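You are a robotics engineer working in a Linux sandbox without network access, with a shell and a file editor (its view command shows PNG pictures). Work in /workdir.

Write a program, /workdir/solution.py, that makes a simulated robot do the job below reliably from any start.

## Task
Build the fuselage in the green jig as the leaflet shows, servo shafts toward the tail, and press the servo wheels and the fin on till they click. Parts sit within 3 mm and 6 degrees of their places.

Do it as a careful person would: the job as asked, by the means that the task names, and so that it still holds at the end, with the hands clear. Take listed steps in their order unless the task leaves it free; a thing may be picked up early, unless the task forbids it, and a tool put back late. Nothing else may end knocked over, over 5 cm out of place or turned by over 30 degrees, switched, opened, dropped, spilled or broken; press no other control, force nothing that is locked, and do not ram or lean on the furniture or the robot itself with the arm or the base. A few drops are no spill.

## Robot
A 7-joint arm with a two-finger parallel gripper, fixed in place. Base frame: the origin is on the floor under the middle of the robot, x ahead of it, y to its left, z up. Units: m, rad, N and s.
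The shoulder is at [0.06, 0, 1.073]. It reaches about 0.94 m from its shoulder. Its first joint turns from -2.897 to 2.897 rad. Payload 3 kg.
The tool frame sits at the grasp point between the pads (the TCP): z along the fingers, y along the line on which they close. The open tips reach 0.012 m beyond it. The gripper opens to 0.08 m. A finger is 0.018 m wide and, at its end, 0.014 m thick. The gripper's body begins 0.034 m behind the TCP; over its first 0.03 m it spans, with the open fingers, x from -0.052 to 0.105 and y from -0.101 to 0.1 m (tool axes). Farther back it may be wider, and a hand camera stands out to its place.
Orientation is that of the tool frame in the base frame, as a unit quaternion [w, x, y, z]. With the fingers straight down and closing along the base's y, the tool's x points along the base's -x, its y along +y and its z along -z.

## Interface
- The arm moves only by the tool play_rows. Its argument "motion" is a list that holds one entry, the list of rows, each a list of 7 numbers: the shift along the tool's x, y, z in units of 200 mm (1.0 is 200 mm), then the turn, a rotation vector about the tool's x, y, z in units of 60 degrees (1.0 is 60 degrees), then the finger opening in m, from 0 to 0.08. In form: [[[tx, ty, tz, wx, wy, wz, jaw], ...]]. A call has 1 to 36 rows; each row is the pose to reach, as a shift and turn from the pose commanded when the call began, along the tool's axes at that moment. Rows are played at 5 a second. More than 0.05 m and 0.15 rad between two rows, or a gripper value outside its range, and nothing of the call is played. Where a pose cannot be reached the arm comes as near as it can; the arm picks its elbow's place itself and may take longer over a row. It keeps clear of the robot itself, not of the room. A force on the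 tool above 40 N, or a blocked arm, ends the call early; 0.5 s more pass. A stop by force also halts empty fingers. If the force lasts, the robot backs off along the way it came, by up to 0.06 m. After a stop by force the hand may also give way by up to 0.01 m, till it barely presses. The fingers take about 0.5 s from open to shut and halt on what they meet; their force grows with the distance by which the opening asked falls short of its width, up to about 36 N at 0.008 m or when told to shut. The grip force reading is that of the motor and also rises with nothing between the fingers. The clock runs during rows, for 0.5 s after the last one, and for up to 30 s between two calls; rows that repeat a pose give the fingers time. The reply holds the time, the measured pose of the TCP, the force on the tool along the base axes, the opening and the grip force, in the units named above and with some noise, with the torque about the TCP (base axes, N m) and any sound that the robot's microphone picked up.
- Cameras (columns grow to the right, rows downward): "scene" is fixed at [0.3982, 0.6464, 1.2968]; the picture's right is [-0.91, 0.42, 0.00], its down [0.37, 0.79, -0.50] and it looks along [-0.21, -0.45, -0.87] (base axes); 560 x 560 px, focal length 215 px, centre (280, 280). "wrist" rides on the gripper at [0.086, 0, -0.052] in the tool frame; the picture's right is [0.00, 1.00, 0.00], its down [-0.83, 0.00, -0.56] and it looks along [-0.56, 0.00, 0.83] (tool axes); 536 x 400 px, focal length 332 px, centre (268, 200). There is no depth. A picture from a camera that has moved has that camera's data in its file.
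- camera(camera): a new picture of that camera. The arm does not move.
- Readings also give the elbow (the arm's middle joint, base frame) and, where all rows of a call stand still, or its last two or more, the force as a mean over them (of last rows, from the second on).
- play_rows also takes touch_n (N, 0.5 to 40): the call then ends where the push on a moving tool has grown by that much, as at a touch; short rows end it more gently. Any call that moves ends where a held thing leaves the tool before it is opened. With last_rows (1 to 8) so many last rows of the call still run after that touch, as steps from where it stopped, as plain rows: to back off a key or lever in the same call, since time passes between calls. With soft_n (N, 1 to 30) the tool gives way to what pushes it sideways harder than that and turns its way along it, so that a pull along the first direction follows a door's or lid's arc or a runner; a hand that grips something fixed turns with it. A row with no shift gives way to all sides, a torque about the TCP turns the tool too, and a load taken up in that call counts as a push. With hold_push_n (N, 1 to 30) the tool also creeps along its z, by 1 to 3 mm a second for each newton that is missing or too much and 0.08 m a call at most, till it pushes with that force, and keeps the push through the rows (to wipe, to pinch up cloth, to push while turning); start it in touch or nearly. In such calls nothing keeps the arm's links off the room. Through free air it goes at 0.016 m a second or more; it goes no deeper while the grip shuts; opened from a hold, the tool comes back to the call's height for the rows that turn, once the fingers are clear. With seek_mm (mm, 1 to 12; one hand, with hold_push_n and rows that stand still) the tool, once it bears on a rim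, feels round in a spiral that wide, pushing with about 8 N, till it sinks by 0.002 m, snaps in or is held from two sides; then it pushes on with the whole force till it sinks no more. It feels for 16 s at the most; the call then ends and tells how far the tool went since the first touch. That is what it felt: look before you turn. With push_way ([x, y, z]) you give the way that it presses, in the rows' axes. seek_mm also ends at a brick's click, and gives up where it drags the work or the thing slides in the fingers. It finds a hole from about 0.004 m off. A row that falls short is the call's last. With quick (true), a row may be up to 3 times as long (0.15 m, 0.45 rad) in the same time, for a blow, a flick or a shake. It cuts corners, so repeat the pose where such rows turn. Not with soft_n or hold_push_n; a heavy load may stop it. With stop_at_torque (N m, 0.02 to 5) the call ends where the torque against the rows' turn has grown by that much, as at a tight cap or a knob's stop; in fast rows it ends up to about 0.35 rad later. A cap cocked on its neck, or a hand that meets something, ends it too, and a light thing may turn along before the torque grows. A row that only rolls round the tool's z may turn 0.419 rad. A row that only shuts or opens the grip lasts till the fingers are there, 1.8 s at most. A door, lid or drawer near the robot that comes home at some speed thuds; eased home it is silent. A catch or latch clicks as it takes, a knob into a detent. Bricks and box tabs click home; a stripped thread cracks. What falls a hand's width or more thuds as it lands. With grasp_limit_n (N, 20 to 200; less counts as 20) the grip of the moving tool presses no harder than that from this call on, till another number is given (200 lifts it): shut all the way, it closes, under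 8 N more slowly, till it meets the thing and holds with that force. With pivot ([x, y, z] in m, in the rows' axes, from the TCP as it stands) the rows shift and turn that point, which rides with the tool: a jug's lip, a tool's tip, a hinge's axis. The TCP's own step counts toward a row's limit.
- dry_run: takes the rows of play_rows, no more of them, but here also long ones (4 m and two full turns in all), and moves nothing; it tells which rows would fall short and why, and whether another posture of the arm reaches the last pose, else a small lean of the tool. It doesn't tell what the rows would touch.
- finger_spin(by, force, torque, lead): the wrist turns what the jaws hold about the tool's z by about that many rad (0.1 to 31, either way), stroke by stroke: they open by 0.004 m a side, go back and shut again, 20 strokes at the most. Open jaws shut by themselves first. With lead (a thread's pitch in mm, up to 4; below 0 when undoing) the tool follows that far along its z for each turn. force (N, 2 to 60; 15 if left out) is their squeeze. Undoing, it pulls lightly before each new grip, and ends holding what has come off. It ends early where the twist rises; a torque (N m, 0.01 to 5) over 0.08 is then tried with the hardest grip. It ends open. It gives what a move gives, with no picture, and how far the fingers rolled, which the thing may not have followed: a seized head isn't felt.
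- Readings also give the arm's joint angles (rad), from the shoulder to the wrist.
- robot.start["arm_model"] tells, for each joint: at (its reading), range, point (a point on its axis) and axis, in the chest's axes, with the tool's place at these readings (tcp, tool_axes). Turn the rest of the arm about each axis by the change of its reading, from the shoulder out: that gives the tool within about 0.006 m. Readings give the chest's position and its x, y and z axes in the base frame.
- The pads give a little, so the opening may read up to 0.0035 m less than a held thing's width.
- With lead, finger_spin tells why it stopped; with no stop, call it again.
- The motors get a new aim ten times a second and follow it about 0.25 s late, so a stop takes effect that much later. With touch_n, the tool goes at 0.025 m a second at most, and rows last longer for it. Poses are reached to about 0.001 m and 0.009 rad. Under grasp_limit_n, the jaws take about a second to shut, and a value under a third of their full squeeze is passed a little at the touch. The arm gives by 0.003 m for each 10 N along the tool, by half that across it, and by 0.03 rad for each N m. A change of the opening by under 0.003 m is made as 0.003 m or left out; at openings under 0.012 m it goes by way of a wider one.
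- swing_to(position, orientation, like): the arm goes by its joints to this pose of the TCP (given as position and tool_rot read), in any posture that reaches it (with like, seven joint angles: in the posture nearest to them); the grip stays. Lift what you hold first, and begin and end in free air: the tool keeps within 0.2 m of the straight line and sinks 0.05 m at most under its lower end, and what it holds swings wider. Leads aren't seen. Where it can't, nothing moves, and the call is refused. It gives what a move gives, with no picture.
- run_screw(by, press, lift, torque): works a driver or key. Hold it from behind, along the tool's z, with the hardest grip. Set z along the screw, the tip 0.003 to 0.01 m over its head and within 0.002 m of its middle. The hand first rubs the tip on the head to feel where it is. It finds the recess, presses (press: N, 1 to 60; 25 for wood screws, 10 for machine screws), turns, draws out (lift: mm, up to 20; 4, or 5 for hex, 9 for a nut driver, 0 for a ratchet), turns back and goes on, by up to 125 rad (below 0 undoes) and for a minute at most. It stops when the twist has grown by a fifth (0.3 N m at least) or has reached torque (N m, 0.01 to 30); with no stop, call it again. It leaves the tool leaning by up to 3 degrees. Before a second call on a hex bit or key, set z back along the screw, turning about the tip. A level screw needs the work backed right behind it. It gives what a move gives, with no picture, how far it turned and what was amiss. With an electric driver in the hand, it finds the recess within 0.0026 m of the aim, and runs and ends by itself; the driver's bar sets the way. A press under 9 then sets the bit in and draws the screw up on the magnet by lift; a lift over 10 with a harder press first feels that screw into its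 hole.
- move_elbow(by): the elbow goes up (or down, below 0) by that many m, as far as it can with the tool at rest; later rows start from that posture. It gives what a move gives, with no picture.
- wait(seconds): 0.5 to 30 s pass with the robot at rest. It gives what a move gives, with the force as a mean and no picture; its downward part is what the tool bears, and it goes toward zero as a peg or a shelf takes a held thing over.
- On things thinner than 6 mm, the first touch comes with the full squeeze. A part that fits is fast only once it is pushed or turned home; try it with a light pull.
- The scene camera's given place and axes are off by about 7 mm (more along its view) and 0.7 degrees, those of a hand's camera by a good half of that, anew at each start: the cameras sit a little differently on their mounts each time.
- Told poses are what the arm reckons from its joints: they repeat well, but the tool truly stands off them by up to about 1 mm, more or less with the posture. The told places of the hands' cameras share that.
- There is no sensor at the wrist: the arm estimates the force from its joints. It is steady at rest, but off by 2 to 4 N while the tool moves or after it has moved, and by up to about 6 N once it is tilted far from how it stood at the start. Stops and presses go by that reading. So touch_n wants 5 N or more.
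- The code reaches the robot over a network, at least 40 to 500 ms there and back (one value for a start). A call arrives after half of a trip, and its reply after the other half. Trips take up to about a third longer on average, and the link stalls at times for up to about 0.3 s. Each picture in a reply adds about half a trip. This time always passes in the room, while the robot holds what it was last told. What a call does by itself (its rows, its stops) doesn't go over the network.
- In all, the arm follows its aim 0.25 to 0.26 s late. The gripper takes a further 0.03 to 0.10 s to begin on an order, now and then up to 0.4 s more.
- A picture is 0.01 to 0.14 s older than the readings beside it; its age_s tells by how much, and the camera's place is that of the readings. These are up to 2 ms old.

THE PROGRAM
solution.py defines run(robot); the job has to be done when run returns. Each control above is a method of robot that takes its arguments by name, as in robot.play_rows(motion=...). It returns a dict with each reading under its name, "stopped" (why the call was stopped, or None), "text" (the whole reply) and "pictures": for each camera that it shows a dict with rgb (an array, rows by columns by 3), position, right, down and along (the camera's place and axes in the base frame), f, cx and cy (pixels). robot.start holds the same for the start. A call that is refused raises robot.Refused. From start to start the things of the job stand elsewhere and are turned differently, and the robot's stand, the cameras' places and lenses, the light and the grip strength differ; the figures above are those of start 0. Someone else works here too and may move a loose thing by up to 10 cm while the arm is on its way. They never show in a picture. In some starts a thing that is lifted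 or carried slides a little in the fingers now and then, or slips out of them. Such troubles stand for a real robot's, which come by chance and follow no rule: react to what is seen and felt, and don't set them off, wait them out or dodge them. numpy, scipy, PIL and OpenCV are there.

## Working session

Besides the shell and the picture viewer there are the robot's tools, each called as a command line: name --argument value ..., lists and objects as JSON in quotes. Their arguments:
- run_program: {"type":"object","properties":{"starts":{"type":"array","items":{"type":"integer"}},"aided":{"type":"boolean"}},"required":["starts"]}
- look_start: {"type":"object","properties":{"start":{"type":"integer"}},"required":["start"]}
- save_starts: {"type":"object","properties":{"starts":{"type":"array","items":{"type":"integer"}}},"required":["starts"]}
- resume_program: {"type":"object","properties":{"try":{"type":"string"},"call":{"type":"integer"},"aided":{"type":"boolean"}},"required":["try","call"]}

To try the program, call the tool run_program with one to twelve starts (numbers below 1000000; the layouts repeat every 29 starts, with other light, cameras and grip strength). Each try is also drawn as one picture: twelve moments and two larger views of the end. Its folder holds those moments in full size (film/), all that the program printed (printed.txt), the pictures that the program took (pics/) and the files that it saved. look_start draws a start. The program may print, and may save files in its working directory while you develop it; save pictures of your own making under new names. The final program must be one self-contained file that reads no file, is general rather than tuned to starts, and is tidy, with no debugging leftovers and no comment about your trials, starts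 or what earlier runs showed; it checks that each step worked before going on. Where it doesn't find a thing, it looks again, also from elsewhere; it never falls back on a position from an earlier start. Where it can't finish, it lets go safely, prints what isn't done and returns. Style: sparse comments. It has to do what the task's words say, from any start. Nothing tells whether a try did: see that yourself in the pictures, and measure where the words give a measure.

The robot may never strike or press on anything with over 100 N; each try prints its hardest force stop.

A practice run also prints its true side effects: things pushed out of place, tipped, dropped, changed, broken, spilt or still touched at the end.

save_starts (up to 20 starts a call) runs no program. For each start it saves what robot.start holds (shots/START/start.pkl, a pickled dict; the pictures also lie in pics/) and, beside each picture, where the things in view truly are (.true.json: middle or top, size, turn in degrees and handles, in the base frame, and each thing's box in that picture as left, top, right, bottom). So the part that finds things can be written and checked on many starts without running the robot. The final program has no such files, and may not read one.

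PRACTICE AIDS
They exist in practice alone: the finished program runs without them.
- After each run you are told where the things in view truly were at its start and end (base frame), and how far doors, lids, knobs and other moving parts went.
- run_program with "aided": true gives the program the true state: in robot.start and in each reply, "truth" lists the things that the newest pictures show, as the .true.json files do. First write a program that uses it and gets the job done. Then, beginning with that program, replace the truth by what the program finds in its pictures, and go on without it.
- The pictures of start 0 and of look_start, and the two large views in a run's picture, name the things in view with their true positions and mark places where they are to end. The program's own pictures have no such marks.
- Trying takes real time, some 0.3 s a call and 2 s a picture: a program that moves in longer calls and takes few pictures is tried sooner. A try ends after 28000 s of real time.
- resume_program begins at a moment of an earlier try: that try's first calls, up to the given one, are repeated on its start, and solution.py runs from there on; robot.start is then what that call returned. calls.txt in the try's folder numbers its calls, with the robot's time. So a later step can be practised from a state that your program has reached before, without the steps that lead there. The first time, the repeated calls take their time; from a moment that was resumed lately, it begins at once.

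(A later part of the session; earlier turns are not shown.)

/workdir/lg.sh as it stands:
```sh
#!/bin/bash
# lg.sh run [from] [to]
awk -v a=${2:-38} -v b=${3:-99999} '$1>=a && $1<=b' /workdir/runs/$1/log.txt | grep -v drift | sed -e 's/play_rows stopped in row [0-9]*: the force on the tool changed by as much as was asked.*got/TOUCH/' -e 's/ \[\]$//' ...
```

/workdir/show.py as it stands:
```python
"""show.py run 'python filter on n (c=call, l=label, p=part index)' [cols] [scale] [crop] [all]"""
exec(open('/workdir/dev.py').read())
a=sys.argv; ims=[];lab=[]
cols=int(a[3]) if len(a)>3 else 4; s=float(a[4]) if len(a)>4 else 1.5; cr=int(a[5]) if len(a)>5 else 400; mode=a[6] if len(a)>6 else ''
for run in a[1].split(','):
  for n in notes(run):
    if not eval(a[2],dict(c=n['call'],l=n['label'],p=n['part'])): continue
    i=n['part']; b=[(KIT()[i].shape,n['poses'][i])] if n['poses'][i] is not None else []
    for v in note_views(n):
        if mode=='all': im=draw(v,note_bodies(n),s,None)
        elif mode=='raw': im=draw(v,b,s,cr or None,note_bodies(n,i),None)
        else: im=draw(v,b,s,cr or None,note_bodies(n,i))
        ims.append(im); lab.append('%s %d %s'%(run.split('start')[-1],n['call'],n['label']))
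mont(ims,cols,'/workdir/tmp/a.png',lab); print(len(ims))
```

```bash
cd /workdir && W=150 ./lg.sh 033_start135 1122 1145 | grep -vE "firm"; python3 show.py 033_start135 "l=='inspect' and c in (811,832,841,848,863,935,1082,1113)" 8 1.2 190; sed -n 1,200p src/c_search.py
```

```text
1122 gripped 19.00 21 [-1.2, 0, .4] [-.1 .1 0|-.1 -.1 -.3]
1128   pivot .36 .31 (9.93 33.71)
1128 in hand True [-1.1 .7 1.6|-.1 0 0]
1128 base servo .52 [.3 -1.0 0|1.0 -.2 -.4]
1131   pivot .36 .39 (15.87 42.56)
1131 in hand False [0 .1 0|0 0 0]
1131 base servo .54 [.2 -1.0 0|.9 -.3 -.4]
1132 lined up [-.3 .2 .2|-.1 -.4 .1]
1134 pushed 1.35 [-1.3, 1.1, 1.0] [.1 0 -1.4|0 .1 -.2]
1135 bore 15 {} .35 [-.5, 0, 14.9] [-1.5 .4 -.9|0 -.2 -.3]
1136 bore 20 {} .25 [-.8, .7, 20.1] [-.5 .5 -.5|-.1 -.2 .3]
1137 bore 25 {} -2.85 [-2.0, 3.1, 19.2] [-.9 1.4 2.7|-.2 .2 -.2]
1138 bore 30 {} -3.15 [-3.6, 3.5, 29.7] [-2.2 1.1 2.6|0 -.3 .1]
1139 bore 30 {} -3.35 [-4.6, 4.5, 29.9] [-.9 .4 3.2|-.2 0 0]
1140 bore 25 {} -3.15 [-4.2, 4.1, 25.2] [-.6 -.8 3.1|-.1 0 0]
1141 bore 15 {} -2.85 [-2.1, 2.4, 15.2] [.2 -1.4 3.1|.4 .2 .2]
1143 TROUBLE the servo wheel slipped out of the fingers 
1144 FAILED servo wheel
1145 ===== 14 dowel clock 1831.70 cpu 235.05 real 1936.66
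1145 RESULT ['servo wheel', 'dowel', 'dowel', 'hatch', 'tailplane', 'fin']
16


# ---------------------------------------------------------------- looking for parts

# log of red over green, of blue over green, and of brightness, all against the table's
PAINTS = {'table': (0, 0, 0), 'paper': (0.02, -0.05, 0), 'green': (-0.24, -0.16, -0.55), 'floor': (0.14, -0.27, 0),
          'rack': (0.29, -0.4, -0.9), 'wood': (0.18, -0.3, -0.5), 'ply': (0.37, -0.53, -0.7),
          'dowel': (0.3, -0.5, -0.4), 'black': (0, 0.01, -1.35), 'grey': (-0.02, 0.02, -0.7),
          'white': (0.04, -0.03, -0.2), 'red': (1.2, -0.13, -0.85), 'navy': (-0.2, 0.3, -1.4),
          'blue': (-0.19, 0.53, -1.1), 'yellow': (0.23, -1.3, -0.8), 'burnt': (0.38, -0.33, -1.3)}
LABELS = {paint: k for k, paint in enumerate([*PAINTS, 'beyond', 'hand'])}
RANDOM = np.random.default_rng(0)


class Clues:
    """A view at half size, compared with the bodies that are known to be in it."""

    def __init__(self, view, bodies):
        self.view = view
        small = cv2.resize(view.smooth, None, fx=0.5, fy=0.5, interpolation=cv2.INTER_AREA)
        self.labels = np.full(small.shape[:2], LABELS['beyond'], np.uint8)
        self.outlines = np.zeros_like(self.labels)
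        self.add([(TABLE, np.eye(4)), (FIXTURES, np.eye(4)), *bodies])
        logs = np.log(small + 6)
        light = logs.mean(2)
        known = self.labels < len(PAINTS)
        expected = np.array([*PAINTS.values(), (0, 0, 0), (0, 0, 0)], np.float32)[self.labels]
        tones = np.dstack([logs[..., 0] - logs[..., 1], logs[..., 2] - logs[..., 1], light])
        plain = np.isin(self.labels, [LABELS[p] for p in ('table', 'green', 'floor')]) & (small.max(2) < 250)
        self.tones = tones - np.median((tones - expected)[plain if plain.sum() > 300 else ...].reshape(-1, 3), 0)
        self.noise = 0.9 / np.exp(light)
        shade = np.where(known, self.tones[..., 2] - expected[..., 2], -0.2)
        window = int(view.f * 22 / max(view.camera[2, 3], 100)) * 2 + 1
        self.tones[..., 2] -= (cv2.medianBlur(np.clip(shade * 50 + 170, 0, 255).astype(np.uint8), window) - 170.0) / 50
        dx, dy = (cv2.Sobel(np.log(view.smooth + 20), -1, *way) / 8 for way in ((1, 0), (0, 1)))
        slant = np.dstack([(dy * dy - dx * dx).sum(2), -2 * (dx * dy).sum(2)])
        slant /= (np.linalg.norm(slant, axis=2) + 0.07 ** 2)[..., None]
        self.slant = cv2.resize(slant, None, fx=0.5, fy=0.5, interpolation=cv2.INTER_AREA)

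    def add(self, bodies):
        view = self.view
        prisms = [(apply(T, p.corners)[:, 2].max(), p, T) for shape, T in bodies for p in shape.prisms]
        fingers = [(1e3, p, view.camera @ T) for shape, T in view.hand for p in shape.prisms]
        for _, prism, T in sorted(prisms, key=lambda entry: entry[0]) + fingers:
            faces = self.faces(prism, T)
            cv2.fillPoly(self.outlines, faces[:len(prism.rings)], 0, shift=2)
            for face in faces[len(prism.rings):]:
                cv2.fillPoly(self.labels, [face], LABELS[prism.side_paint], shift=2)
            cv2.fillPoly(self.labels, faces[:len(prism.rings)], LABELS[prism.paint], shift=2)
            cv2.polylines(self.outlines, faces, True, 1, 2, shift=2)
        self.maps = {}

    def faces(self, prism, T):
        """The rings of the near end, then the near sides, in quarters of the small picture's pixels."""
        to_camera = inv(self.view.camera) @ T
        eye = inv(to_camera)[:3, 3] @ prism.axes
        near = prism.hi if eye[2] > prism.lo else prism.lo
        ends = [[prism.lift(corner, w) for corner in (prism.a, prism.b)] for w in (prism.lo, prism.hi)]
        sides = np.stack([*ends[0], *ends[1][::-1]], 1)[((eye[:2] - prism.a) * prism.normal).sum(1) > 0]
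        polygons = [apply(to_camera, face) for face in [*(prism.lift(ring, near) for ring in prism.rings), *sides]]
        return [((c[:, :2] / c[:, 2:] * self.view.f + self.view.centre - 0.5) * 2).astype(np.int32)
                for c in map(in_front, polygons)]

    def density(self, paint):
        tone = np.array(PAINTS[paint], np.float32)
        depth = np.linalg.norm(tone[:2])
        u, v = tone[:2] / depth if depth else (1, 0)
        a, b, light = (self.tones - tone).transpose(2, 0, 1)
        gloss = 0.3 if paint in ('red', 'navy', 'blue', 'yellow') else 0.13
        base = 0.012 if paint == 'table' else 0.02
        spreads = (base + gloss * depth + self.noise, base + gloss * depth / 4 + self.noise,
                   0.16 if paint == 'table' else 0.25 if paint in ('rack', 'green', 'floor', 'paper') else 0.4)
        misfit = sum((x / s) ** 2 for x, s in zip((a * u + b * v, b * u - a * v, light), spreads))
        return (1 + misfit / 6) ** -4.5 / (15 * spreads[0] * spreads[1] * spreads[2])

    def evidence(self, paint):
        """From -1 to 1: how much better the paint explains each pixel than what is known to be there."""
        if 'known' not in self.maps:
            known = np.zeros(self.labels.shape, np.float32)
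            for name, label in LABELS.items():
                there = cv2.dilate((self.labels == label).astype(np.uint8), np.ones((3, 3), np.uint8))
                if name in PAINTS and there.any():
                    known = np.maximum(known, self.density(name) * there)
            self.maps['known'] = known
        if paint not in self.maps:
            own, known = self.density(paint), self.maps['known']
            trust = np.ones(len(LABELS), np.float32)
            trust[[LABELS['paper'], LABELS['beyond'], LABELS['hand']]] = 0.5, 0.3, 0
            trust[[LABELS['table'], LABELS['paper']]] *= 0.35 if paint == 'white' else 1
            self.maps[paint] = (own - known - 0.1) / (own + known + 0.2) * trust[self.labels]
        return self.maps[paint]

    def layers(self, paints, blur):
        """The paints' evidence and the unexplained edges, blurred by some mm, with an empty border."""
        fresh = np.where(self.labels == LABELS['hand'], 0, 1 - 0.6 * self.outlines)[..., None].astype(np.float32)
        stack = np.dstack([*(self.evidence(p) for p in paints), self.slant * fresh])
        sigma = max(0.5, blur * self.view.f / 2 / max(self.view.camera[2, 3], 100))
        stack = cv2.GaussianBlur(stack, (0, 0), sigma)
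        stack[..., -2:] *= 0.7 + 1.2 * sigma
        return np.pad(stack, ((1, 1), (1, 1), (0, 0)))


def in_front(polygon, near=20):
    """A polygon in a camera's axes, cut off where it comes too near."""
    ahead = polygon[:, 2] > near
    if ahead.all():
        return polygon
    kept = []
    for a, b in zip(polygon, np.roll(polygon, -1, 0)):
        kept += [a] if a[2] > near else []
        kept += [a + (b - a) * (near - a[2]) / (b[2] - a[2])] if (a[2] > near) != (b[2] > near) else []
    return np.array(kept or [(-1e3, 0, near)])


class Scorer:
    """Rates many poses of a shape at once by a few of its surface and edge points."""

    def __init__(self, shape, clues, blur, count):
        paints = sorted(set(shape.skin_paint))
        skin = RANDOM.choice(len(shape.skin), count)
        share = shape.share * np.where(shape.bend < 0.87, 1, 0.15)
        edge = RANDOM.choice(len(shape.points), count, p=share / share.sum())
        self.points = np.c_[np.vstack([shape.skin[skin], shape.points[edge]]), np.ones(2 * count)].T.astype(np.float32)
        normals = np.vstack([shape.skin_normal[skin], shape.n1[edge], shape.n2[edge]])
        feet = np.vstack([shape.skin[skin], shape.points[edge], shape.points[edge]])
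        self.planes = np.c_[normals, -(normals * feet).sum(1)].T.astype(np.float32)
        self.tangent = shape.tangent[edge].T.astype(np.float32)
        self.sharp = (shape.bend[edge] < 0.87) * np.float32(0.4)
        self.paint = np.searchsorted(paints, shape.skin_paint[skin])
        self.layers = [(c.view, c.layers(paints, blur)) for c in clues]
        self.middle, self.count = shape.middle, count

    def __call__(self, poses):
        total, views, n = np.zeros(len(poses)), np.zeros(len(poses)), self.count
        middles = place_all(poses, self.middle[None])[:, 0]
        for view, layers in self.layers:
            shown = np.flatnonzero(view.inside(view.project(middles), -40))
            to_camera = (inv(view.camera) @ poses[shown])[:, :3].astype(np.float32)
            x, y, z = (to_camera @ self.points).transpose(1, 0, 2)
            z = np.maximum(z, 20)
            x, y = x / z, y / z
            rows, columns, depth = layers.shape
            cell = (np.clip(y * (view.f / 2) + (view.centre[1] + 2.5) / 2, 0, rows - 1).astype(np.int32) * columns
                    + np.clip(x * (view.f / 2) + (view.centre[0] + 2.5) / 2, 0, columns - 1).astype(np.int32)) * depth
            eye = -np.einsum('nij,ni->nj', to_camera[..., :3], to_camera[..., 3])
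            facing = (eye @ self.planes[:3] + self.planes[3]) / np.linalg.norm(eye - self.middle, axis=1)[:, None]
            flat = layers.ravel()
            colour = flat[cell[:, :n] + self.paint]
            tx, ty, tz = (to_camera[..., :3] @ self.tangent).transpose(1, 0, 2)
            tx, ty = tx - x[:, n:] * tz, ty - y[:, n:] * tz
            slant = ((tx * tx - ty * ty) * flat[cell[:, n:] + depth - 2]
                     + 2 * tx * ty * flat[cell[:, n:] + depth - 1]) / (np.hypot(tx, ty) + 1e-6)
            one, other = facing[:, n:2 * n] > 0, facing[:, 2 * n:] > 0
            total[shown] += (4 * (colour * np.maximum(facing[:, :n], 0)).mean(1)
                             + 2.5 * (slant * ((one != other) + (one & other) * self.sharp)).mean(1))
            views[shown] += (colour != 0).mean(1)
        return total / (views + 0.7)


def proposals(shape, clues, count, on_table):
    """Random resting poses that put the shape over pixels of its own paint."""
    names, areas = np.unique(shape.skin_paint, return_counts=True)
    paint = names[areas.argmax()]
    odds = [np.maximum(cv2.blur(c.evidence(paint), (2, 2)) - 0.3, 0) * (c.labels < len(PAINTS)) * (not on_table)
            + 0.01 * (1 - c.outlines) * (c.labels == 0) * np.linalg.norm(c.slant, axis=2) ** 2 for c in clues]
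    odds = [o.ravel() + 1e-9 for o in odds]
    source = RANDOM.choice(len(clues), count, p=unit(np.sqrt([float(o.sum()) for o in odds])) ** 2)
    faces = np.array([(0, 0, 0)] * 9 + [(1, 0, 0), (-1, 0, 0)] * 2 + [(0, 1, 0), (0, -1, 0), (2, 0, 0)]) * math.pi / 2
    lean = RANDOM.normal(size=(count, 3)) * (0.4, 0.4, 0) * RANDOM.choice([0, 0, 0.3, 1], (count, 1))
    axes = (Rotation.from_rotvec(RANDOM.uniform(0, 2 * math.pi, (count, 1)) * EZ) * Rotation.from_rotvec(lean)
            * Rotation.from_rotvec(RANDOM.choice(faces, count))).as_matrix()
    poses = np.tile(np.eye(4), (count, 1, 1))
    poses[:, :3, :3] = axes
    rest = np.where(RANDOM.random(count) < 0.85, RANDOM.choice([0, 0, 4, 4, 8, 16], count), RANDOM.uniform(0, 80, count))
    poses[:, 2, 3] = rest * (not on_table) - (axes[:, 2] @ shape.corners.T).min(1)
    spots = np.einsum('nij,nj->ni', axes, RANDOM.choice(shape.skin[shape.skin_paint == paint], count))
    for k, (clue, chance) in enumerate(zip(clues, odds)):
        mine = source == k
        cells = np.searchsorted(np.cumsum(chance, dtype=float), RANDOM.random(mine.sum()) * chance.sum(dtype=float))
        pixels = np.c_[cells % clue.labels.shape[1], cells // clue.labels.shape[1]] * 2 + 0.5
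        heights = (poses[mine, 2, 3] + spots[mine, 2])[:, None]
        poses[mine, :2, 3] = (clue.view.at_height(pixels, heights) - spots[mine])[:, :2]
    middles = place_all(poses, shape.middle[None])[:, 0, :2]
    return poses[((middles > TABLE.low[:2]) & (middles < TABLE.high[:2])).all(1)]


def climb(shape, poses, clues, level=False):
    """Improves the best of many poses by ever smaller random steps, and returns the few that lead."""
    half = (shape.high - shape.low) / 2
    arms = np.sqrt((half ** 2).sum() - half ** 2) + 4
    pace = min(6.0, 2.5 + half.max() / 20)
    scorer = Scorer(shape, clues, 0.6 * pace, 48)
    scores = scorer(poses)
    for k, (kept, tries, size) in enumerate([(120, 10, 1), (60, 14, 1), (36, 20, 0.8), (24, 24, 0.6), (16, 30, 0.45),
                                             (12, 36, 0.3), (8, 40, 0.2), (8, 40, 0.15)]):
        if k == 3:
            scorer = Scorer(shape, clues, 1.0, 150)
        poses = poses[np.argsort(-scores)[:kept]]
        steps = RANDOM.normal(size=(len(poses), tries, 6)) * (RANDOM.random((len(poses), tries, 6)) < 0.5) * pace * size
        steps[:, 0] = 0
```

View /workdir/tmp/a.png

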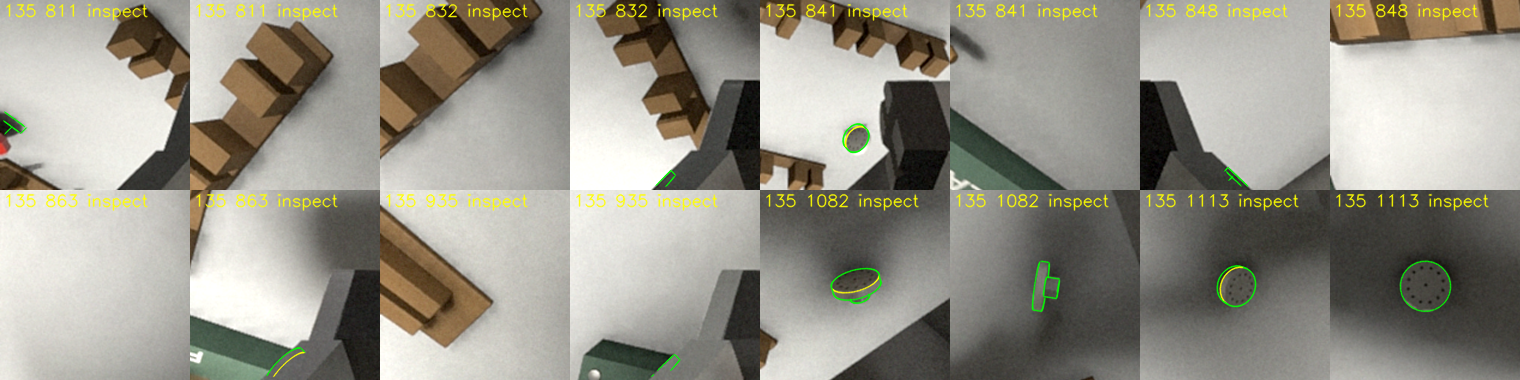

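```bash
cd /workdir && sed -n 200,370p src/c_search.py; cat src/c_edges.py
```

```text
        steps[:, 0] = 0
        steps = steps.reshape(-1, 6)
        children = np.repeat(poses, tries, 0)
        middles = place_all(children, shape.middle[None])[:, 0] + steps[:, :3] * (1, 1, 0.6 * (not level))
        if level:
            children[:, :3, :3] = Rotation.from_rotvec(steps[:, 5:] / arms[2] * EZ).as_matrix() @ children[:, :3, :3]
        else:
            children[:, :3, :3] = children[:, :3, :3] @ Rotation.from_rotvec(steps[:, 3:] / arms).as_matrix()
        children[:, :3, 3] = middles - children[:, :3, :3] @ shape.middle
        scores = scorer(children).reshape(-1, tries)
        poses, scores = children[np.arange(len(poses)) * tries + scores.argmax(1)], scores.max(1)
    order = np.argsort(-scores)
    return poses[order], scores[order]


CUBE_TURNS = [pose(axes=R) for R in Rotation.create_group('O').as_matrix()]


def agreement(shape, T, clues, others):
    """From -1 to 1: how well the colours in the views go with the shape at this pose."""
    picks = np.arange(0, len(shape.skin), 1 + len(shape.skin) // 500)
    points, normals, paints = apply(T, shape.skin[picks]), shape.skin_normal[picks] @ T[:3, :3].T, shape.skin_paint[picks]
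    total, area = 0.0, 1.0
    for clue in clues:
        facing = (unit(clue.view.camera[:3, 3] - points) * normals).sum(1)
        shown = facing > 0.25
        shown[shown] = clue.view.visible(points[shown], [(shape, T), *others])
        for paint in set(paints[shown]):
            mine = shown & (paints == paint)
            total += facing[mine] @ sample(clue.evidence(paint), clue.view.project(points[mine]) / 2 - 0.25)
            area += facing[mine].sum()
    return total / area


def best_views(clues, shape, T, count=4):
    """The views that show most of a body, and from nearest."""
    points = apply(T, shape.skin[::1 + len(shape.skin) // 40])

    def worth(clue):
        return clue.view.visible(points, []).mean() ** 2 / np.linalg.norm(clue.view.camera[:3, 3] - points.mean(0))

    return sorted([c for c in clues if worth(c) > 0], key=worth)[-count:]


class Sighting:
    """A pose of a shape, fitted to the views and rated by its edges and colours."""

    def __init__(self, shape, guess, clues, others, prior=None, reaches=(5, 3, 2.5)):
        fit = Fit(shape, guess, [c.view for c in clues], others, prior, reaches)
        self.pose, self.prior, self.edges = fit.pose, prior, fit.score * fit.samples / (fit.samples + 5)
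        self.colours = agreement(shape, fit.pose, clues, others)
        self.quality = self.edges + 0.4 * self.colours

    @property
    def found(self):
        return self.quality > 0.42 and self.edges > 0.24 and self.colours > -0.15


def tool_prior(hold, mm, degrees):
    """How well a body's pose is known, given in the axes of the frame that holds it."""
    carry = adjoint(hold)
    return carry.T @ stiffness(mm, degrees) @ carry


def levelled(shape, T):
    """The pose turned about the shape's middle so that it lies on its nearest face."""
    k = np.abs(T[2, :3]).argmax()
    up = T[:3, k] * np.sign(T[2, k])
    middle = apply(T, shape.middle)
    return pose(middle, rotation(unit(np.cross(up, EZ)) * math.acos(min(up[2], 1)))) @ shift(*-middle) @ T


def rested(shape, T, room):
    """The pose lying flat on what is under it, or None where that is not level ground."""
    T = levelled(shape, T)
    points = apply(T, shape.cloud)
    bottom = points[:, 2].min()
    ground = room.height(points[points[:, 2] < bottom + 0.5], 2)
    level = np.median(ground)
    return shift(z=level - bottom) @ T if abs(level - bottom) < 9 and (np.abs(ground - level) < 0.3).mean() > 0.55 else None


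def misplacement(shape, T, others, room):
    """Roughly in mm: how far a pose floats over all else, or is sunk into it."""
    picks = slice(0, None, 1 + len(shape.skin) // 150)
    core = apply(T, shape.skin[picks] - 1.3 * shape.skin_normal[picks])
    sunk = np.any([other.contains(apply(inv(place), core)) for other, place in others], 0).mean()
    floating, lowest = room.gap([T], shape.cloud, 3)[0], apply(T, shape.corners)[:, 2].min()
    return max(floating - 2, 0) + max(-lowest - 1.5, 0) + 30 * sunk


def lengthwise(shape, T, clues):
    """The best pose along the length of a rod, whose edges say little about that."""
    size = shape.high - shape.low
    if np.sort(size)[1] > size.max() / 10:
        return T
    poses = np.array([T @ shift(*step * (size == size.max())) for step in np.arange(-45, 46, 1.5)])
    return poses[(Scorer(shape, clues, 0.7, 1500)(poses) - 0.0005 * np.abs(np.arange(-30, 31))).argmax()]


def settle(shape, guesses, clues, others, room):
    """The best sighting near one of the guesses. Lying flat and being upright count in its favour."""
    ranked = []
    for guess in guesses:
        near = best_views(clues, shape, guess, 5)
        guess = lengthwise(shape, guess, near)
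        free = Sighting(shape, guess, near, others, stiffness(3, 8))
        ranked.append((0, free))
        flat = rested(shape, free.pose, room) if (shape.high - shape.low).max() < 90 else None
        if flat is not None:
            prior = tool_prior(pose(axes=flat[:3, :3]), (3, 3, 0.12), (0.25, 0.25, 8))
            ranked.append((0.07, Sighting(shape, flat, near, others, prior, (8, 4, 2.5))))
    for _, seen in ranked:
        seen.quality -= 0.025 * misplacement(shape, seen.pose, others, room)
    return max(ranked, key=lambda entry: entry[0] + entry[1].quality + 0.03 * entry[1].pose[2, 2])[1]


def label_upright(shape, T, views, others):
    """From -1 to 1: how clearly the bold heading of a box's label is toward its top."""
    x, y, z = shape.high
    u, v = np.meshgrid(np.arange(3 - x, x - 3, 0.4), np.linspace(3 - z, z - 3, int(5 * z)))
    band = np.sign(v) * (np.abs(v) > z - 14)
    lead, total = 0.0, 0.004
    for view, sign in itertools.product(views, (-1, 1)):
        points = apply(T, np.dstack([u, np.full(u.shape, sign * y), v]))
        facing = sign * unit(view.camera[:3, 3] - T[:3, 3]) @ T[:3, 1]
        if facing > 0.2:
            shown = view.visible(points.reshape(-1, 3), others).reshape(u.shape)
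            light = np.log(sample(view.smooth[..., 1], view.project(points)) + 10)
            ink = cv2.morphologyEx(light, cv2.MORPH_BLACKHAT, np.ones((1, 13))) * (shown & shown[::-1]) * facing
            lead, total = lead + (ink * band).mean(), total + (ink * band ** 2).mean()
    return lead / total


def dots_shown(T, views, others):
    """Above 0 where a wheel's dotted face is seen as the pose has it, below 0 where its hub is seen instead."""
    radii, angles = np.array([2.5, 3.5, 4.5, 5.5, 7.5, 8, 8.5])[:, None], np.arange(96) * math.pi / 48
    votes = []
    for view in views:
        facing = unit(view.camera[:3, 3] - T[:3, 3]) @ T[:3, 2]
        face = np.full((7, 96), 7.25 + 1.75 * np.sign(facing))
        points = apply(T, np.dstack([radii * np.cos(angles), radii * np.sin(angles), face]))
        shown = view.visible(points.reshape(-1, 3), others).reshape(face.shape)
        if abs(facing) > 0.45 and shown.mean() > 0.4:
            light = np.log(sample(view.smooth[..., 1], view.project(points)) + 10)
            light = (light - np.median(light[shown])) * shown / shown.mean()
            dots = np.abs((light[4:] * np.exp(12j * angles)).mean(1)).max()
            votes.append(facing * (dots - 0.4 * np.abs(light[:4]).mean()))
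    return np.mean(votes or [0])


def search(shape, clues, others, room, hints=(), on_table=False):
    """The best sighting of a shape anywhere in the views, or only on the bare table, where white hardly shows."""
    poses = proposals(shape, clues, 15000 if on_table else 5000, on_table)
    poses, _ = climb(shape, np.array([*poses, *hints] or [np.eye(4)]), clues)
    about = [shift(*shape.middle) @ R @ shift(*-shape.middle) for R in CUBE_TURNS]
    near = best_views(clues, shape, poses[0], 5)
    turned = np.array([poses[0] @ R for R in about])
    upright, _ = climb(shape, turned[turned[:, 2, 2] > 0.5], near)
    turned, _ = climb(shape, turned, near)
    leaders = []
    for T in [*hints, *turned[:3], upright[0], *poses[:3]]:
        if all(max(apart(T, other)) > 3 for other in leaders):
            leaders.append(T)
    return settle(shape, leaders, clues, others, room)


# ---------------------------------------------------------------- pictures

class View:
    """A picture, the pose of its camera, and the bodies of the hand that show in it."""

    def __init__(self, picture, camera, hand=()):
        self.rgb = np.asarray(picture['rgb'])
        self.f = picture['f']
        self.centre = np.array([picture['cx'], picture['cy']]) - 0.5
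        self.size = np.array(self.rgb.shape[1::-1])
        self.camera = camera
        self.hand = list(hand)
        self.smooth = cv2.GaussianBlur(self.rgb.astype(np.float32), (0, 0), 0.6)

    def project(self, points):
        c = (points - self.camera[:3, 3]) @ self.camera[:3, :3]
        return c[..., :2] / np.maximum(c[..., 2:], 1e-3) * self.f + self.centre

    def rays(self, pixels):
        flat = (np.asarray(pixels, float) - self.centre) / self.f
        return np.concatenate([flat, np.ones_like(flat[..., :1])], -1) @ self.camera[:3, :3].T

    def at_height(self, pixels, z):
        rays, eye = self.rays(pixels), self.camera[:3, 3]
        return eye + rays * (z - eye[2]) / np.minimum(rays[..., 2:], -1e-3)

    def inside(self, pixels, border=3):
        return ((pixels > border) & (pixels < self.size - 1 - border)).all(-1)

    def visible(self, points, bodies, slack=0.4):
        """Which points are in the picture and not behind one of the (shape, pose) bodies."""
        pixels = self.project(points)
        shown = self.inside(pixels)
        for shape, T in [(s, self.camera @ T) for s, T in self.hand] + list(bodies):
            back = inv(T)
            eye, local = apply(back, self.camera[:3, 3]), apply(back, points)
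            for prism in shape.prisms:
                outline = self.project(apply(T, prism.corners))
                near = shown & ((pixels >= outline.min(0)) & (pixels <= outline.max(0))).all(1)
                if near.any():
                    shown[near] = ~prism.hides(local[near], eye, slack)
        return shown


def sample(image, pixels):
    flat = pixels.reshape(len(pixels), -1, 2).astype(np.float32)
    values = cv2.remap(image, flat, None, cv2.INTER_LINEAR, borderMode=cv2.BORDER_REPLICATE)
    return values.reshape(pixels.shape[:-1] + image.shape[2:])


def contours(shape, eye, creases=True):
    """The edge samples that face an eye: indices, points, and whether they are on the rim."""
    sight = unit(eye - shape.points)
    d1, d2 = (shape.n1 * sight).sum(1), (shape.n2 * sight).sum(1)
    rim = (d1 > 0) != (d2 > 0)
    crease = (d1 > 0.08) & (d2 > 0.08) & (shape.bend < 0.87) & creases
    index = np.flatnonzero(rim | crease)
    rim, radius = rim[index], shape.radius[index, None]
    both = (shape.n1 + shape.n2)[index] / (1 + shape.bend[index, None])
    out = unit(np.cross(shape.tangent[index], sight[index]))
    out *= np.where((out * both).sum(1) < 0, -1, 1)[:, None]
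    points = shape.points[index] + radius * (np.where(rim[:, None], out, unit(both)) - both)
    return index, points, out, rim


class Trace:
    """Where a body's edges should be in a view, and the steps in colour found near them."""

    def __init__(self, view, shape, T, others=(), most=700):
        self.view = view
        index, points, out, rim = contours(shape, apply(inv(T), view.camera[:3, 3]))
        placed = apply(T, points)
        pixels = view.project(placed)
        along = view.project(placed + shape.tangent[index] @ T[:3, :3].T * 0.1) - pixels
        keep = view.inside(pixels) & (np.linalg.norm(along, axis=1) * 10 * shape.length[index] > 1.5)
        self.stride = 1 + int(keep.sum() // (2 * most))
        keep &= np.arange(len(keep)) % self.stride == 0
        keep[keep] = view.visible(placed[keep], [(shape, T), *others])
        self.index, self.points, self.rim = index[keep], points[keep], rim[keep]
        self.pixels, self.along = pixels[keep], unit(along[keep])
        self.normal = self.along @ np.array([[0, -1], [1, 0]])
        outward = view.project(placed[keep] + out[keep] @ T[:3, :3].T * 0.1) - self.pixels
        self.normal *= np.where((self.normal * outward).sum(1) < 0, -1, 1)[:, None]
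        self.paint = shape.paint[self.index]
        self.weight = np.minimum(shape.share[self.index], 1) * np.where(self.rim, 1, 0.5)

    def __len__(self):
        return len(self.index)

    def search(self, reach, peaks=4):
        """Finds the clearest steps in colour across each edge sample."""
        offsets = np.arange(-reach - 1.5, reach + 1.6, 0.5)
        line = self.pixels[:, None] + offsets[:, None] * self.normal[:, None]
        left, mid, right = (sample(self.view.smooth, line + s * self.along[:, None]) for s in (-1.3, 0, 1.3))
        colour = (left + mid + right) / 3
        slope = np.linalg.norm(colour[:, 2:] - colour[:, :-2], axis=2)
        sideways = np.linalg.norm(left - right, axis=2)[:, 2:-2] / 2.6
        a, b, c = slope[:, :-2], slope[:, 1:-1], slope[:, 2:]
        contrast = b / (colour[:, 2:-2].mean(2) + 25)
        strength = contrast ** 2 / (contrast ** 2 + 0.09 ** 2) * b ** 2 / (b ** 2 + 6 * sideways ** 2 + 4)
        strength *= (b > a) & (b >= c) & self.view.inside(line[:, 2:-2], 1)
        place = offsets[2:-2] + 0.25 * (a - c) / np.minimum(a + c - 2 * b, -1e-6)
        best = np.argsort(-strength * (1 + contrast) / (1 + (offsets[2:-2] / reach) ** 2), axis=1)[:, :peaks]
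        self.found = np.clip(np.take_along_axis(place, best, 1), -reach - 1, reach + 1)
        self.strength = np.take_along_axis(strength, best, 1)

    def match(self, T, spread):
        """Per sample: the distance to the likeliest step, and how much it counts."""
        moved = ((self.view.project(apply(T, self.points)) - self.pixels) * self.normal).sum(1)
        gaps = self.found - moved[:, None]
        likely = self.strength * np.exp(-0.5 * (gaps / spread) ** 2)
        total = likely.sum(1)
        self.fit = likely.max(1)
        return (likely * gaps).sum(1) / (total + 1e-9), self.weight * total / (total + 0.25)

    def jacobian(self, T):
        """Pixels across each edge for a step of the body along its own axes."""
        to_camera = inv(self.view.camera) @ T
        c = apply(to_camera, self.points)
        depth = c[:, 2:]
        gain = np.c_[self.normal, -(self.normal * c[:, :2] / depth).sum(1)] * self.view.f / depth
        gain = gain @ to_camera[:3, :3]
        return np.c_[gain, np.cross(self.points, gain)]


class Fit:
    """A body's pose, refined till its edges lie on those in the views."""

    def __init__(self, shape, guess, views, others=(), prior=None, reaches=(8, 4, 2.5), start=None):
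        prior = stiffness(10, 10) if prior is None else prior
        self.pose = T = guess if start is None else start
        self.score, self.samples, self.information = 0.0, 0.0, np.zeros((6, 6))
        for reach in reaches:
            self.traces = [t for t in (Trace(v, shape, T, others) for v in views) if len(t) > 3]
            if not self.traces:
                return
            for trace in self.traces:
                trace.search(reach)
            for spread in np.geomspace(reach / 2, max(reach / 5, 0.6), 6):
                H, g = np.zeros((6, 6)), np.zeros(6)
                for trace in self.traces:
                    gap, weight = trace.match(T, spread)
                    J = trace.jacobian(T)
                    weighted = J.T * weight / (0.5 + spread) ** 2
                    H += weighted @ J
                    g += weighted @ gap
                T = nudged(T, np.linalg.solve(H + prior, 1.3 * g + prior @ difference(T, guess)))
        for trace in self.traces:
            trace.match(T, 0.9)
        self.pose, self.information = T, H
        self.samples = sum(t.weight.sum() for t in self.traces)
        self.score = sum(t.weight @ t.fit for t in self.traces) / self.samples
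```

```bash
cd /workdir && python3 show.py 033_start135 "p==13 and l in ('pre-grasp','sight') and c>1100" 3 2.5 170; for s in 141 144; do echo == $s;  W=140 ./lg.sh 033_start$s 640 1000 | grep -E "DROP|find servo wheel|aside|plan servo w|gripped|TROUBLE|set down|flipped|pre-grasp|check servo w|FAILED" | awk '/DROP/{on=1} on' | head -40; done
```

```text
3
== 141
747 DROP servo wheel (322.2 -40.7 63.9|0 -.3 .1) from 63.91
751 TROUBLE the servo wheel slipped out of the fingers 
766 flipped
766 find servo wheel (307.1 -133.5 9.0|23.2 0 179.9) .46 .02 .46 2
773 find servo wheel (307.0 -133.6 9.0|12.4 0 -180.0) .53 .03 .54 2
773 aside servo wheel (148.9 -182.8 11.6|-60.0 0 98.0) (0 3.4 -6.2|-90.0 50.0 0) 21 30.00 35.00 False None 6.31 15.28
779 pre-grasp .36 -.11 [-.1 -.4 0|.1 .2 0]
779 TROUBLE the servo wheel has moved 
790 find servo wheel (307.1 -133.6 9.0|-52.3 0 -180.0) .52 .01 .53 2
790 aside servo wheel (148.9 -182.8 11.6|-60.0 0 98.0) (0 3.4 -6.2|-90.0 50.0 0) 21 30.00 35.00 False None 6.31 15.28
796 pre-grasp .36 -.11 [-.1 -.2 0|.1 .3 0]
801 gripped 19.20 21 [-1.2, -.2, -.4] [-.6 .4 .7|-.1 .1 -.1]
806 TROUBLE the servo wheel slipped out of the fingers 
818 find servo wheel (126.7 -185.5 9.0|-172.4 0 180.0) .51 -.02 .50 2
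818 aside servo wheel (96.1 -217.2 20.6|120.0 0 98.0) (0 -1.8 -6.5|90.0 -30.0 0) 21 35.00 35.00 False None 3.77 17.12
826 pre-grasp .41 .08 [.2 .4 -.1|-.4 -.3 0]
831 gripped 18.80 21 [-1.6, .7, .4] [.4 -.6 .7|.1 -.1 .3]
839 set down [.2 -5.1 .4|0 -.1 .1]
850 find servo wheel (112.5 -215.3 9.0|-179.3 0 180.0) .47 .14 .53 2
850 aside servo wheel (-80.0 -144.5 11.6|180.0 0 98.0) (0 3.4 -6.2|-90.0 50.0 0) 21 35.00 35.00 False None 5.77 14.86
856 pre-grasp .34 -.17 [.2 0 0|-.2 -.1 0]
856 TROUBLE the servo wheel has moved 
857 FAILED servo wheel
== 144
662 DROP servo wheel (278.3 -7.7 82.4|7.0 .1 -.2) from 82.43
666 TROUBLE the servo wheel slipped out of the fingers 
675 flipped
675 find servo wheel (302.6 -19.5 25.0|-52.7 0 -179.9) .44 .86 .78 2
682 flipped
682 find servo wheel (302.4 -19.5 25.1|176.6 0 180.0) .44 .92 .81 2
682 aside servo wheel (-80.0 -185.0 9.0|-150.0 0 180.0) (4.8 -8.3 -9.2|-59.7 -17.2 0) 9.00 15.00 23.00 True None 5.01 21.60
688 pre-grasp .50 .91 [-.1 .1 -.2|0 -.1 0]
692 gripped .00 9.00 [-.4, .2, .8] [.8 -.2 .9|.2 .1 -.2]
693 TROUBLE the grip on the servo wheel failed 
703 flipped
703 find servo wheel (298.3 -12.2 25.0|-122.6 0 180.0) .47 .92 .84 2
703 TROUBLE the servo wheel cannot be gripped 
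711 flipped
711 find servo wheel (298.5 -12.0 25.0|-123.1 0 -180.0) .44 .93 .81 2
711 TROUBLE the servo wheel cannot be gripped 
712 FAILED servo wheel
720 find servo wheel (587.2 -38.2 4.0|3.7 0 0) .81 .93 1.18 2
720 plan servo wheel (230.5 -17.0 74.0|0 0 0) (0 0 15.2|-120.0 0 -180.0) 21 35.00 35.00 False None .98 .98
725 pre-grasp .72 .95 [-.1 0 -.1|0 .4 0]
729 gripped 19.20 21 [-1.7, -.1, -.3] [-.4 0 -.1|0 -.1 0]
732 DROP servo wheel (321.0 -52.6 61.8|-.2 .1 0) from 61.84
736 TROUBLE the servo wheel slipped out of the fingers 
745 flipped
745 find servo wheel (316.6 -79.2 9.0|-162.0 0 -180.0) .36 .02 .36 2
754 flipped
754 find servo wheel (316.5 -79.1 9.0|-142.2 0 -180.0) .39 -.04 .37 5
761 find servo wheel (316.7 -79.1 9.0|7.3 0 180.0) .46 .07 .49 2
761 aside servo wheel (-95.0 -185.0 9.0|-150.0 0 180.0) (0 0 -3.6|-120.0 0 0) 21 35.00 35.00 False None 2.77 19.29
766 pre-grasp .38 -.07 [.2 .1 -.1|-.3 0 -.1]
766 TROUBLE the servo wheel has moved 
777 find servo wheel (316.5 -79.1 9.0|14.3 0 -180.0) .43 .08 .47 2
777 aside servo wheel (-95.0 -185.0 9.0|120.0 0 -180.0) (0 0 -3.6|120.0 0 0) 21 35.00 35.00 False None 2.77 19.28
782 pre-grasp .37 -.10 [0 -.1 -.1|.4 .1 0]
787 gripped 19.20 21 [-1.3, -.1, .6] [.4 0 .7|0 0 .1]
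795 set down [.3 .1 -.3|.1 .1 -.1]
806 find servo wheel (-95.2 -184.5 9.0|132.7 0 -180.0) .37 .04 .39 2
817 find servo wheel (-95.0 -184.4 9.0|139.5 0 180.0) .35 .02 .36 5
825 flipped
825 find servo wheel (-95.2 -184.2 9.0|-106.2 0 -180.0) .37 .15 .43 2
```

View /workdir/tmp/a.png

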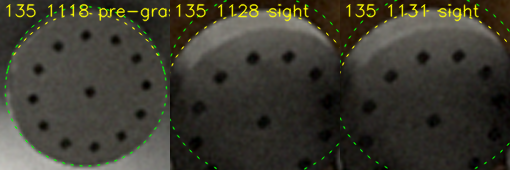

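```bash
cd /workdir && f(){ echo == $1;  W=135 ./lg.sh 033_start$1 $2 $3 | grep -E "DROP|find servo wheel|aside|plan servo w|gripped|TROUBLE|set down|check servo w|FAILED" | sed 's/servo wheel/w/' | awk '{ if ($2=="find") {last=$0; n++} else {if(last!="") print last " (" n " finds)"; last=""; n=0; print} }'; }; f 144 826 1000; f 137 950 1250;  f 139 865 920; f 145 870 1190; f 140 1310 1740
```

```text
== 144
836 gripped 19.20 21 [-2.5, -.1, .3] [-.4 .3 .8|.1 -.1 0]
844 set down [-.2 -.8 .1|.3 .3 -.1]
937 find w (101.9 -195.5 10.9|151.7 -3.7 -98.0) .58 .13 .63 2 (10 finds)
937 plan w (230.5 -17.0 74.0|0 0 0) (3.8 6.6 13.6|60.0 50.0 180.0) 21 35.00 35.00 False None 4.19 6.28
948 gripped 19.20 21 [-.7, -.4, 2.5] [.2 .3 -.2|.2 .1 .1]
975 check w .74 .60 [.1 -.3 .3|-1.6 .5 -11.6]
== 137
950 gripped 19.10 21 [-.3, 1.7, 3.2] [-.1 .3 -.2|.1 0 -.2]
953 DROP w (316.5 -27.6 64.8|.2 0 .2) from 64.78
957 TROUBLE the w slipped out of the fingers 
966 find w (316.8 -28.1 15.9|-59.2 0 -.1) .69 .95 1.07 2 (1 finds)
966 plan w (230.5 17.0 74.0|0 0 0) (0 3.4 16.6|90.0 20.0 180.0) 21 30.00 35.00 False None 3.28 3.73
976 gripped 19.10 21 [-.4, 3.5, 1.0] [0 0 -.2|-.1 0 0]
1002 check w .64 .79 [.3 -.2 -.1|-.3 0 -.2]
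1010 find w (573.4 -151.1 10.7|-174.2 -11.4 63.6) .63 .96 1.02 2 (1 finds)
1010 plan w (230.5 -17.0 74.0|0 0 0) (-2.5 4.3 15.9|120.0 30.0 180.0) 21 35.00 35.00 False None 2.10 2.95
1019 gripped 19.10 21 [-.2, .6, 2.6] [.1 .7 .3|-.2 .1 .2]
1022 DROP w (565.2 -147.7 40.7|170.7 26.5 59.1) from 33.86
1026 TROUBLE the w slipped out of the fingers 
1144 find w (-205.2 123.6 10.5|84.0 0 -90.0) .07 .26 .17 32 (13 finds)
1144 TROUBLE the w was not found 
1209 find w (573.4 -193.2 -.1|-105.2 0 0) .73 .06 .76 2 (6 finds)
1209 plan w (230.5 -17.0 74.0|0 0 0) (0 0 17.2|60.0 0 180.0) 21 35.00 35.00 False None 1.86 1.86
1219 gripped 18.80 21 [-.2, 3.1, .4] [.2 .6 .8|.1 .1 0]
1244 check w .72 .86 [.4 -.2 -.1|-.5 -1.4 2.9]
== 139
867 gripped 19.20 21 [.7, -1.0, -.3] [-.6 .1 0|0 .1 .1]
870 DROP w (322.8 -34.9 63.4|-.1 0 -.1) from 63.35
874 TROUBLE the w slipped out of the fingers 
884 find w (322.5 -35.1 15.9|-50.4 0 0) .77 .95 1.15 2 (1 finds)
884 plan w (230.5 -17.0 74.0|0 0 0) (0 0 15.2|90.0 0 180.0) 21 35.00 35.00 False None 1.67 1.67
893 gripped 19.40 21 [.7, -1.1, 0] [-.1 .5 .4|-.1 -.1 -.3]
916 check w .72 .71 [0 -.3 -.2|.5 -.6 -3.4]
== 145
871 DROP w (433.6 -53.2 52.5|-30.0 0 -.1) from 52.47
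875 TROUBLE the w slipped out of the fingers 
974 find w (626.8 -114.2 11.5|-33.5 -51.8 51.0) .74 .91 1.10 2 (10 finds)
974 plan w (230.5 17.0 74.0|0 0 0) (3.1 5.3 12.3|-120.0 -50.0 -180.0) 21 30.00 35.00 False None 2.63 4.67
984 gripped 19.60 21 [-.4, -1.0, -1.1] [-.1 -.4 -.2|0 0 -.1]
1010 check w .75 .90 [-.4 -2.6 -.1|-.7 -1.2 -4.4]
1019 find w (229.7 14.2 73.9|-3.5 1.3 -1.4) .75 .87 1.08 2 (1 finds)
1030 gripped 19.20 21 [-.1, .1, .3] [-.1 .3 .2|-.1 0 -.3]
1054 find w (433.8 -65.5 4.6|-2.4 -.6 -51.1) .47 .19 .54 2 (2 finds)
1054 aside w (-20.0 -198.1 1.7|180.0 0 -25.0) (-.1 -11.0 9.9|-92.2 51.1 178.3) 22.00 36.00 36.00 True None 1.88 7.68
1063 gripped 19.20 22.00 [-.1, -.3, .6] [.1 -.5 .1|.1 -.1 -.1]
1066 DROP w (384.6 -75.4 48.0|-1.2 -.7 -51.3) from 43.27
1070 TROUBLE the w slipped out of the fingers 
1088 find w (390.3 -24.9 19.1|47.5 40.1 -18.3) .66 .91 1.02 2 (2 finds)
1088 aside w (-18.4 -199.0 1.7|120.0 0 -25.0) (-.1 -12.9 8.3|-90.4 43.4 -179.9) 22.00 44.00 36.00 True None 1.12 6.64
1097 gripped 19.20 22.00 [.5, .4, .8] [-.5 -.1 -.3|-.1 .1 .1]
1105 set down [.4 -.3 0|-.1 -.1 0]
1146 find w (-17.4 -198.1 0|113.5 0 0) .54 .14 .59 2 (4 finds)
1146 plan w (230.5 -17.0 74.0|0 0 0) (0 0 15.2|90.0 0 180.0) 21 35.00 35.00 False None .98 .98
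1158 gripped 19.20 21 [.6, -.7, .3] [-.1 .7 0|.2 0 .3]
1183 check w .65 .68 [-.1 .1 .1|0 -.6 -13.1]
== 140
1311 gripped 19.20 21 [-.1, -.4, -1.2] [0 -.3 .2|-.1 0 .1]
1314 DROP w (440.3 -66.8 44.5|.3 -.1 .2) from 44.49
1318 TROUBLE the w slipped out of the fingers 
1335 find w (453.3 -40.9 16.0|126.1 0 0) .71 .97 1.10 2 (2 finds)
1335 plan w (230.5 17.0 74.0|0 0 0) (0 0 15.2|-120.0 0 -180.0) 21 35.00 35.00 False None .98 .98
1344 gripped 19.10 21 [0, -1.0, -.6] [.1 .1 -.3|0 .1 -.2]
1366 check w .50 .89 [.7 -.3 .1|-.4 -1.0 -6.4]
1374 find w (636.5 -89.1 4.0|-28.3 0 .1) .79 .95 1.17 2 (1 finds)
1374 plan w (230.5 -17.0 74.0|0 0 0) (0 0 15.2|-120.0 0 -180.0) 21 35.00 35.00 False None .98 .98
1383 gripped 19.20 21 [.2, -.6, -.6] [-.4 .3 -.6|.1 -.1 0]
1386 DROP w (314.2 -40.4 69.9|.3 0 .3) from 69.91
1390 TROUBLE the w slipped out of the fingers 
1573 find w (-12.0 164.9 10.5|8.4 -90.0 -1.0) .49 .17 .52 11 (18 finds)
1573 TROUBLE the w was not found 
1581 find w (-11.7 164.9 10.5|-174.6 -88.2 178.5) .78 .00 .77 2 (1 finds)
1581 TROUBLE the w cannot be gripped 
1739 find w (348.8 -96.8 9.0|86.0 0 -180.0) .31 .14 .37 43 (17 finds)
1739 TROUBLE the w was not found 
1739 FAILED w
```

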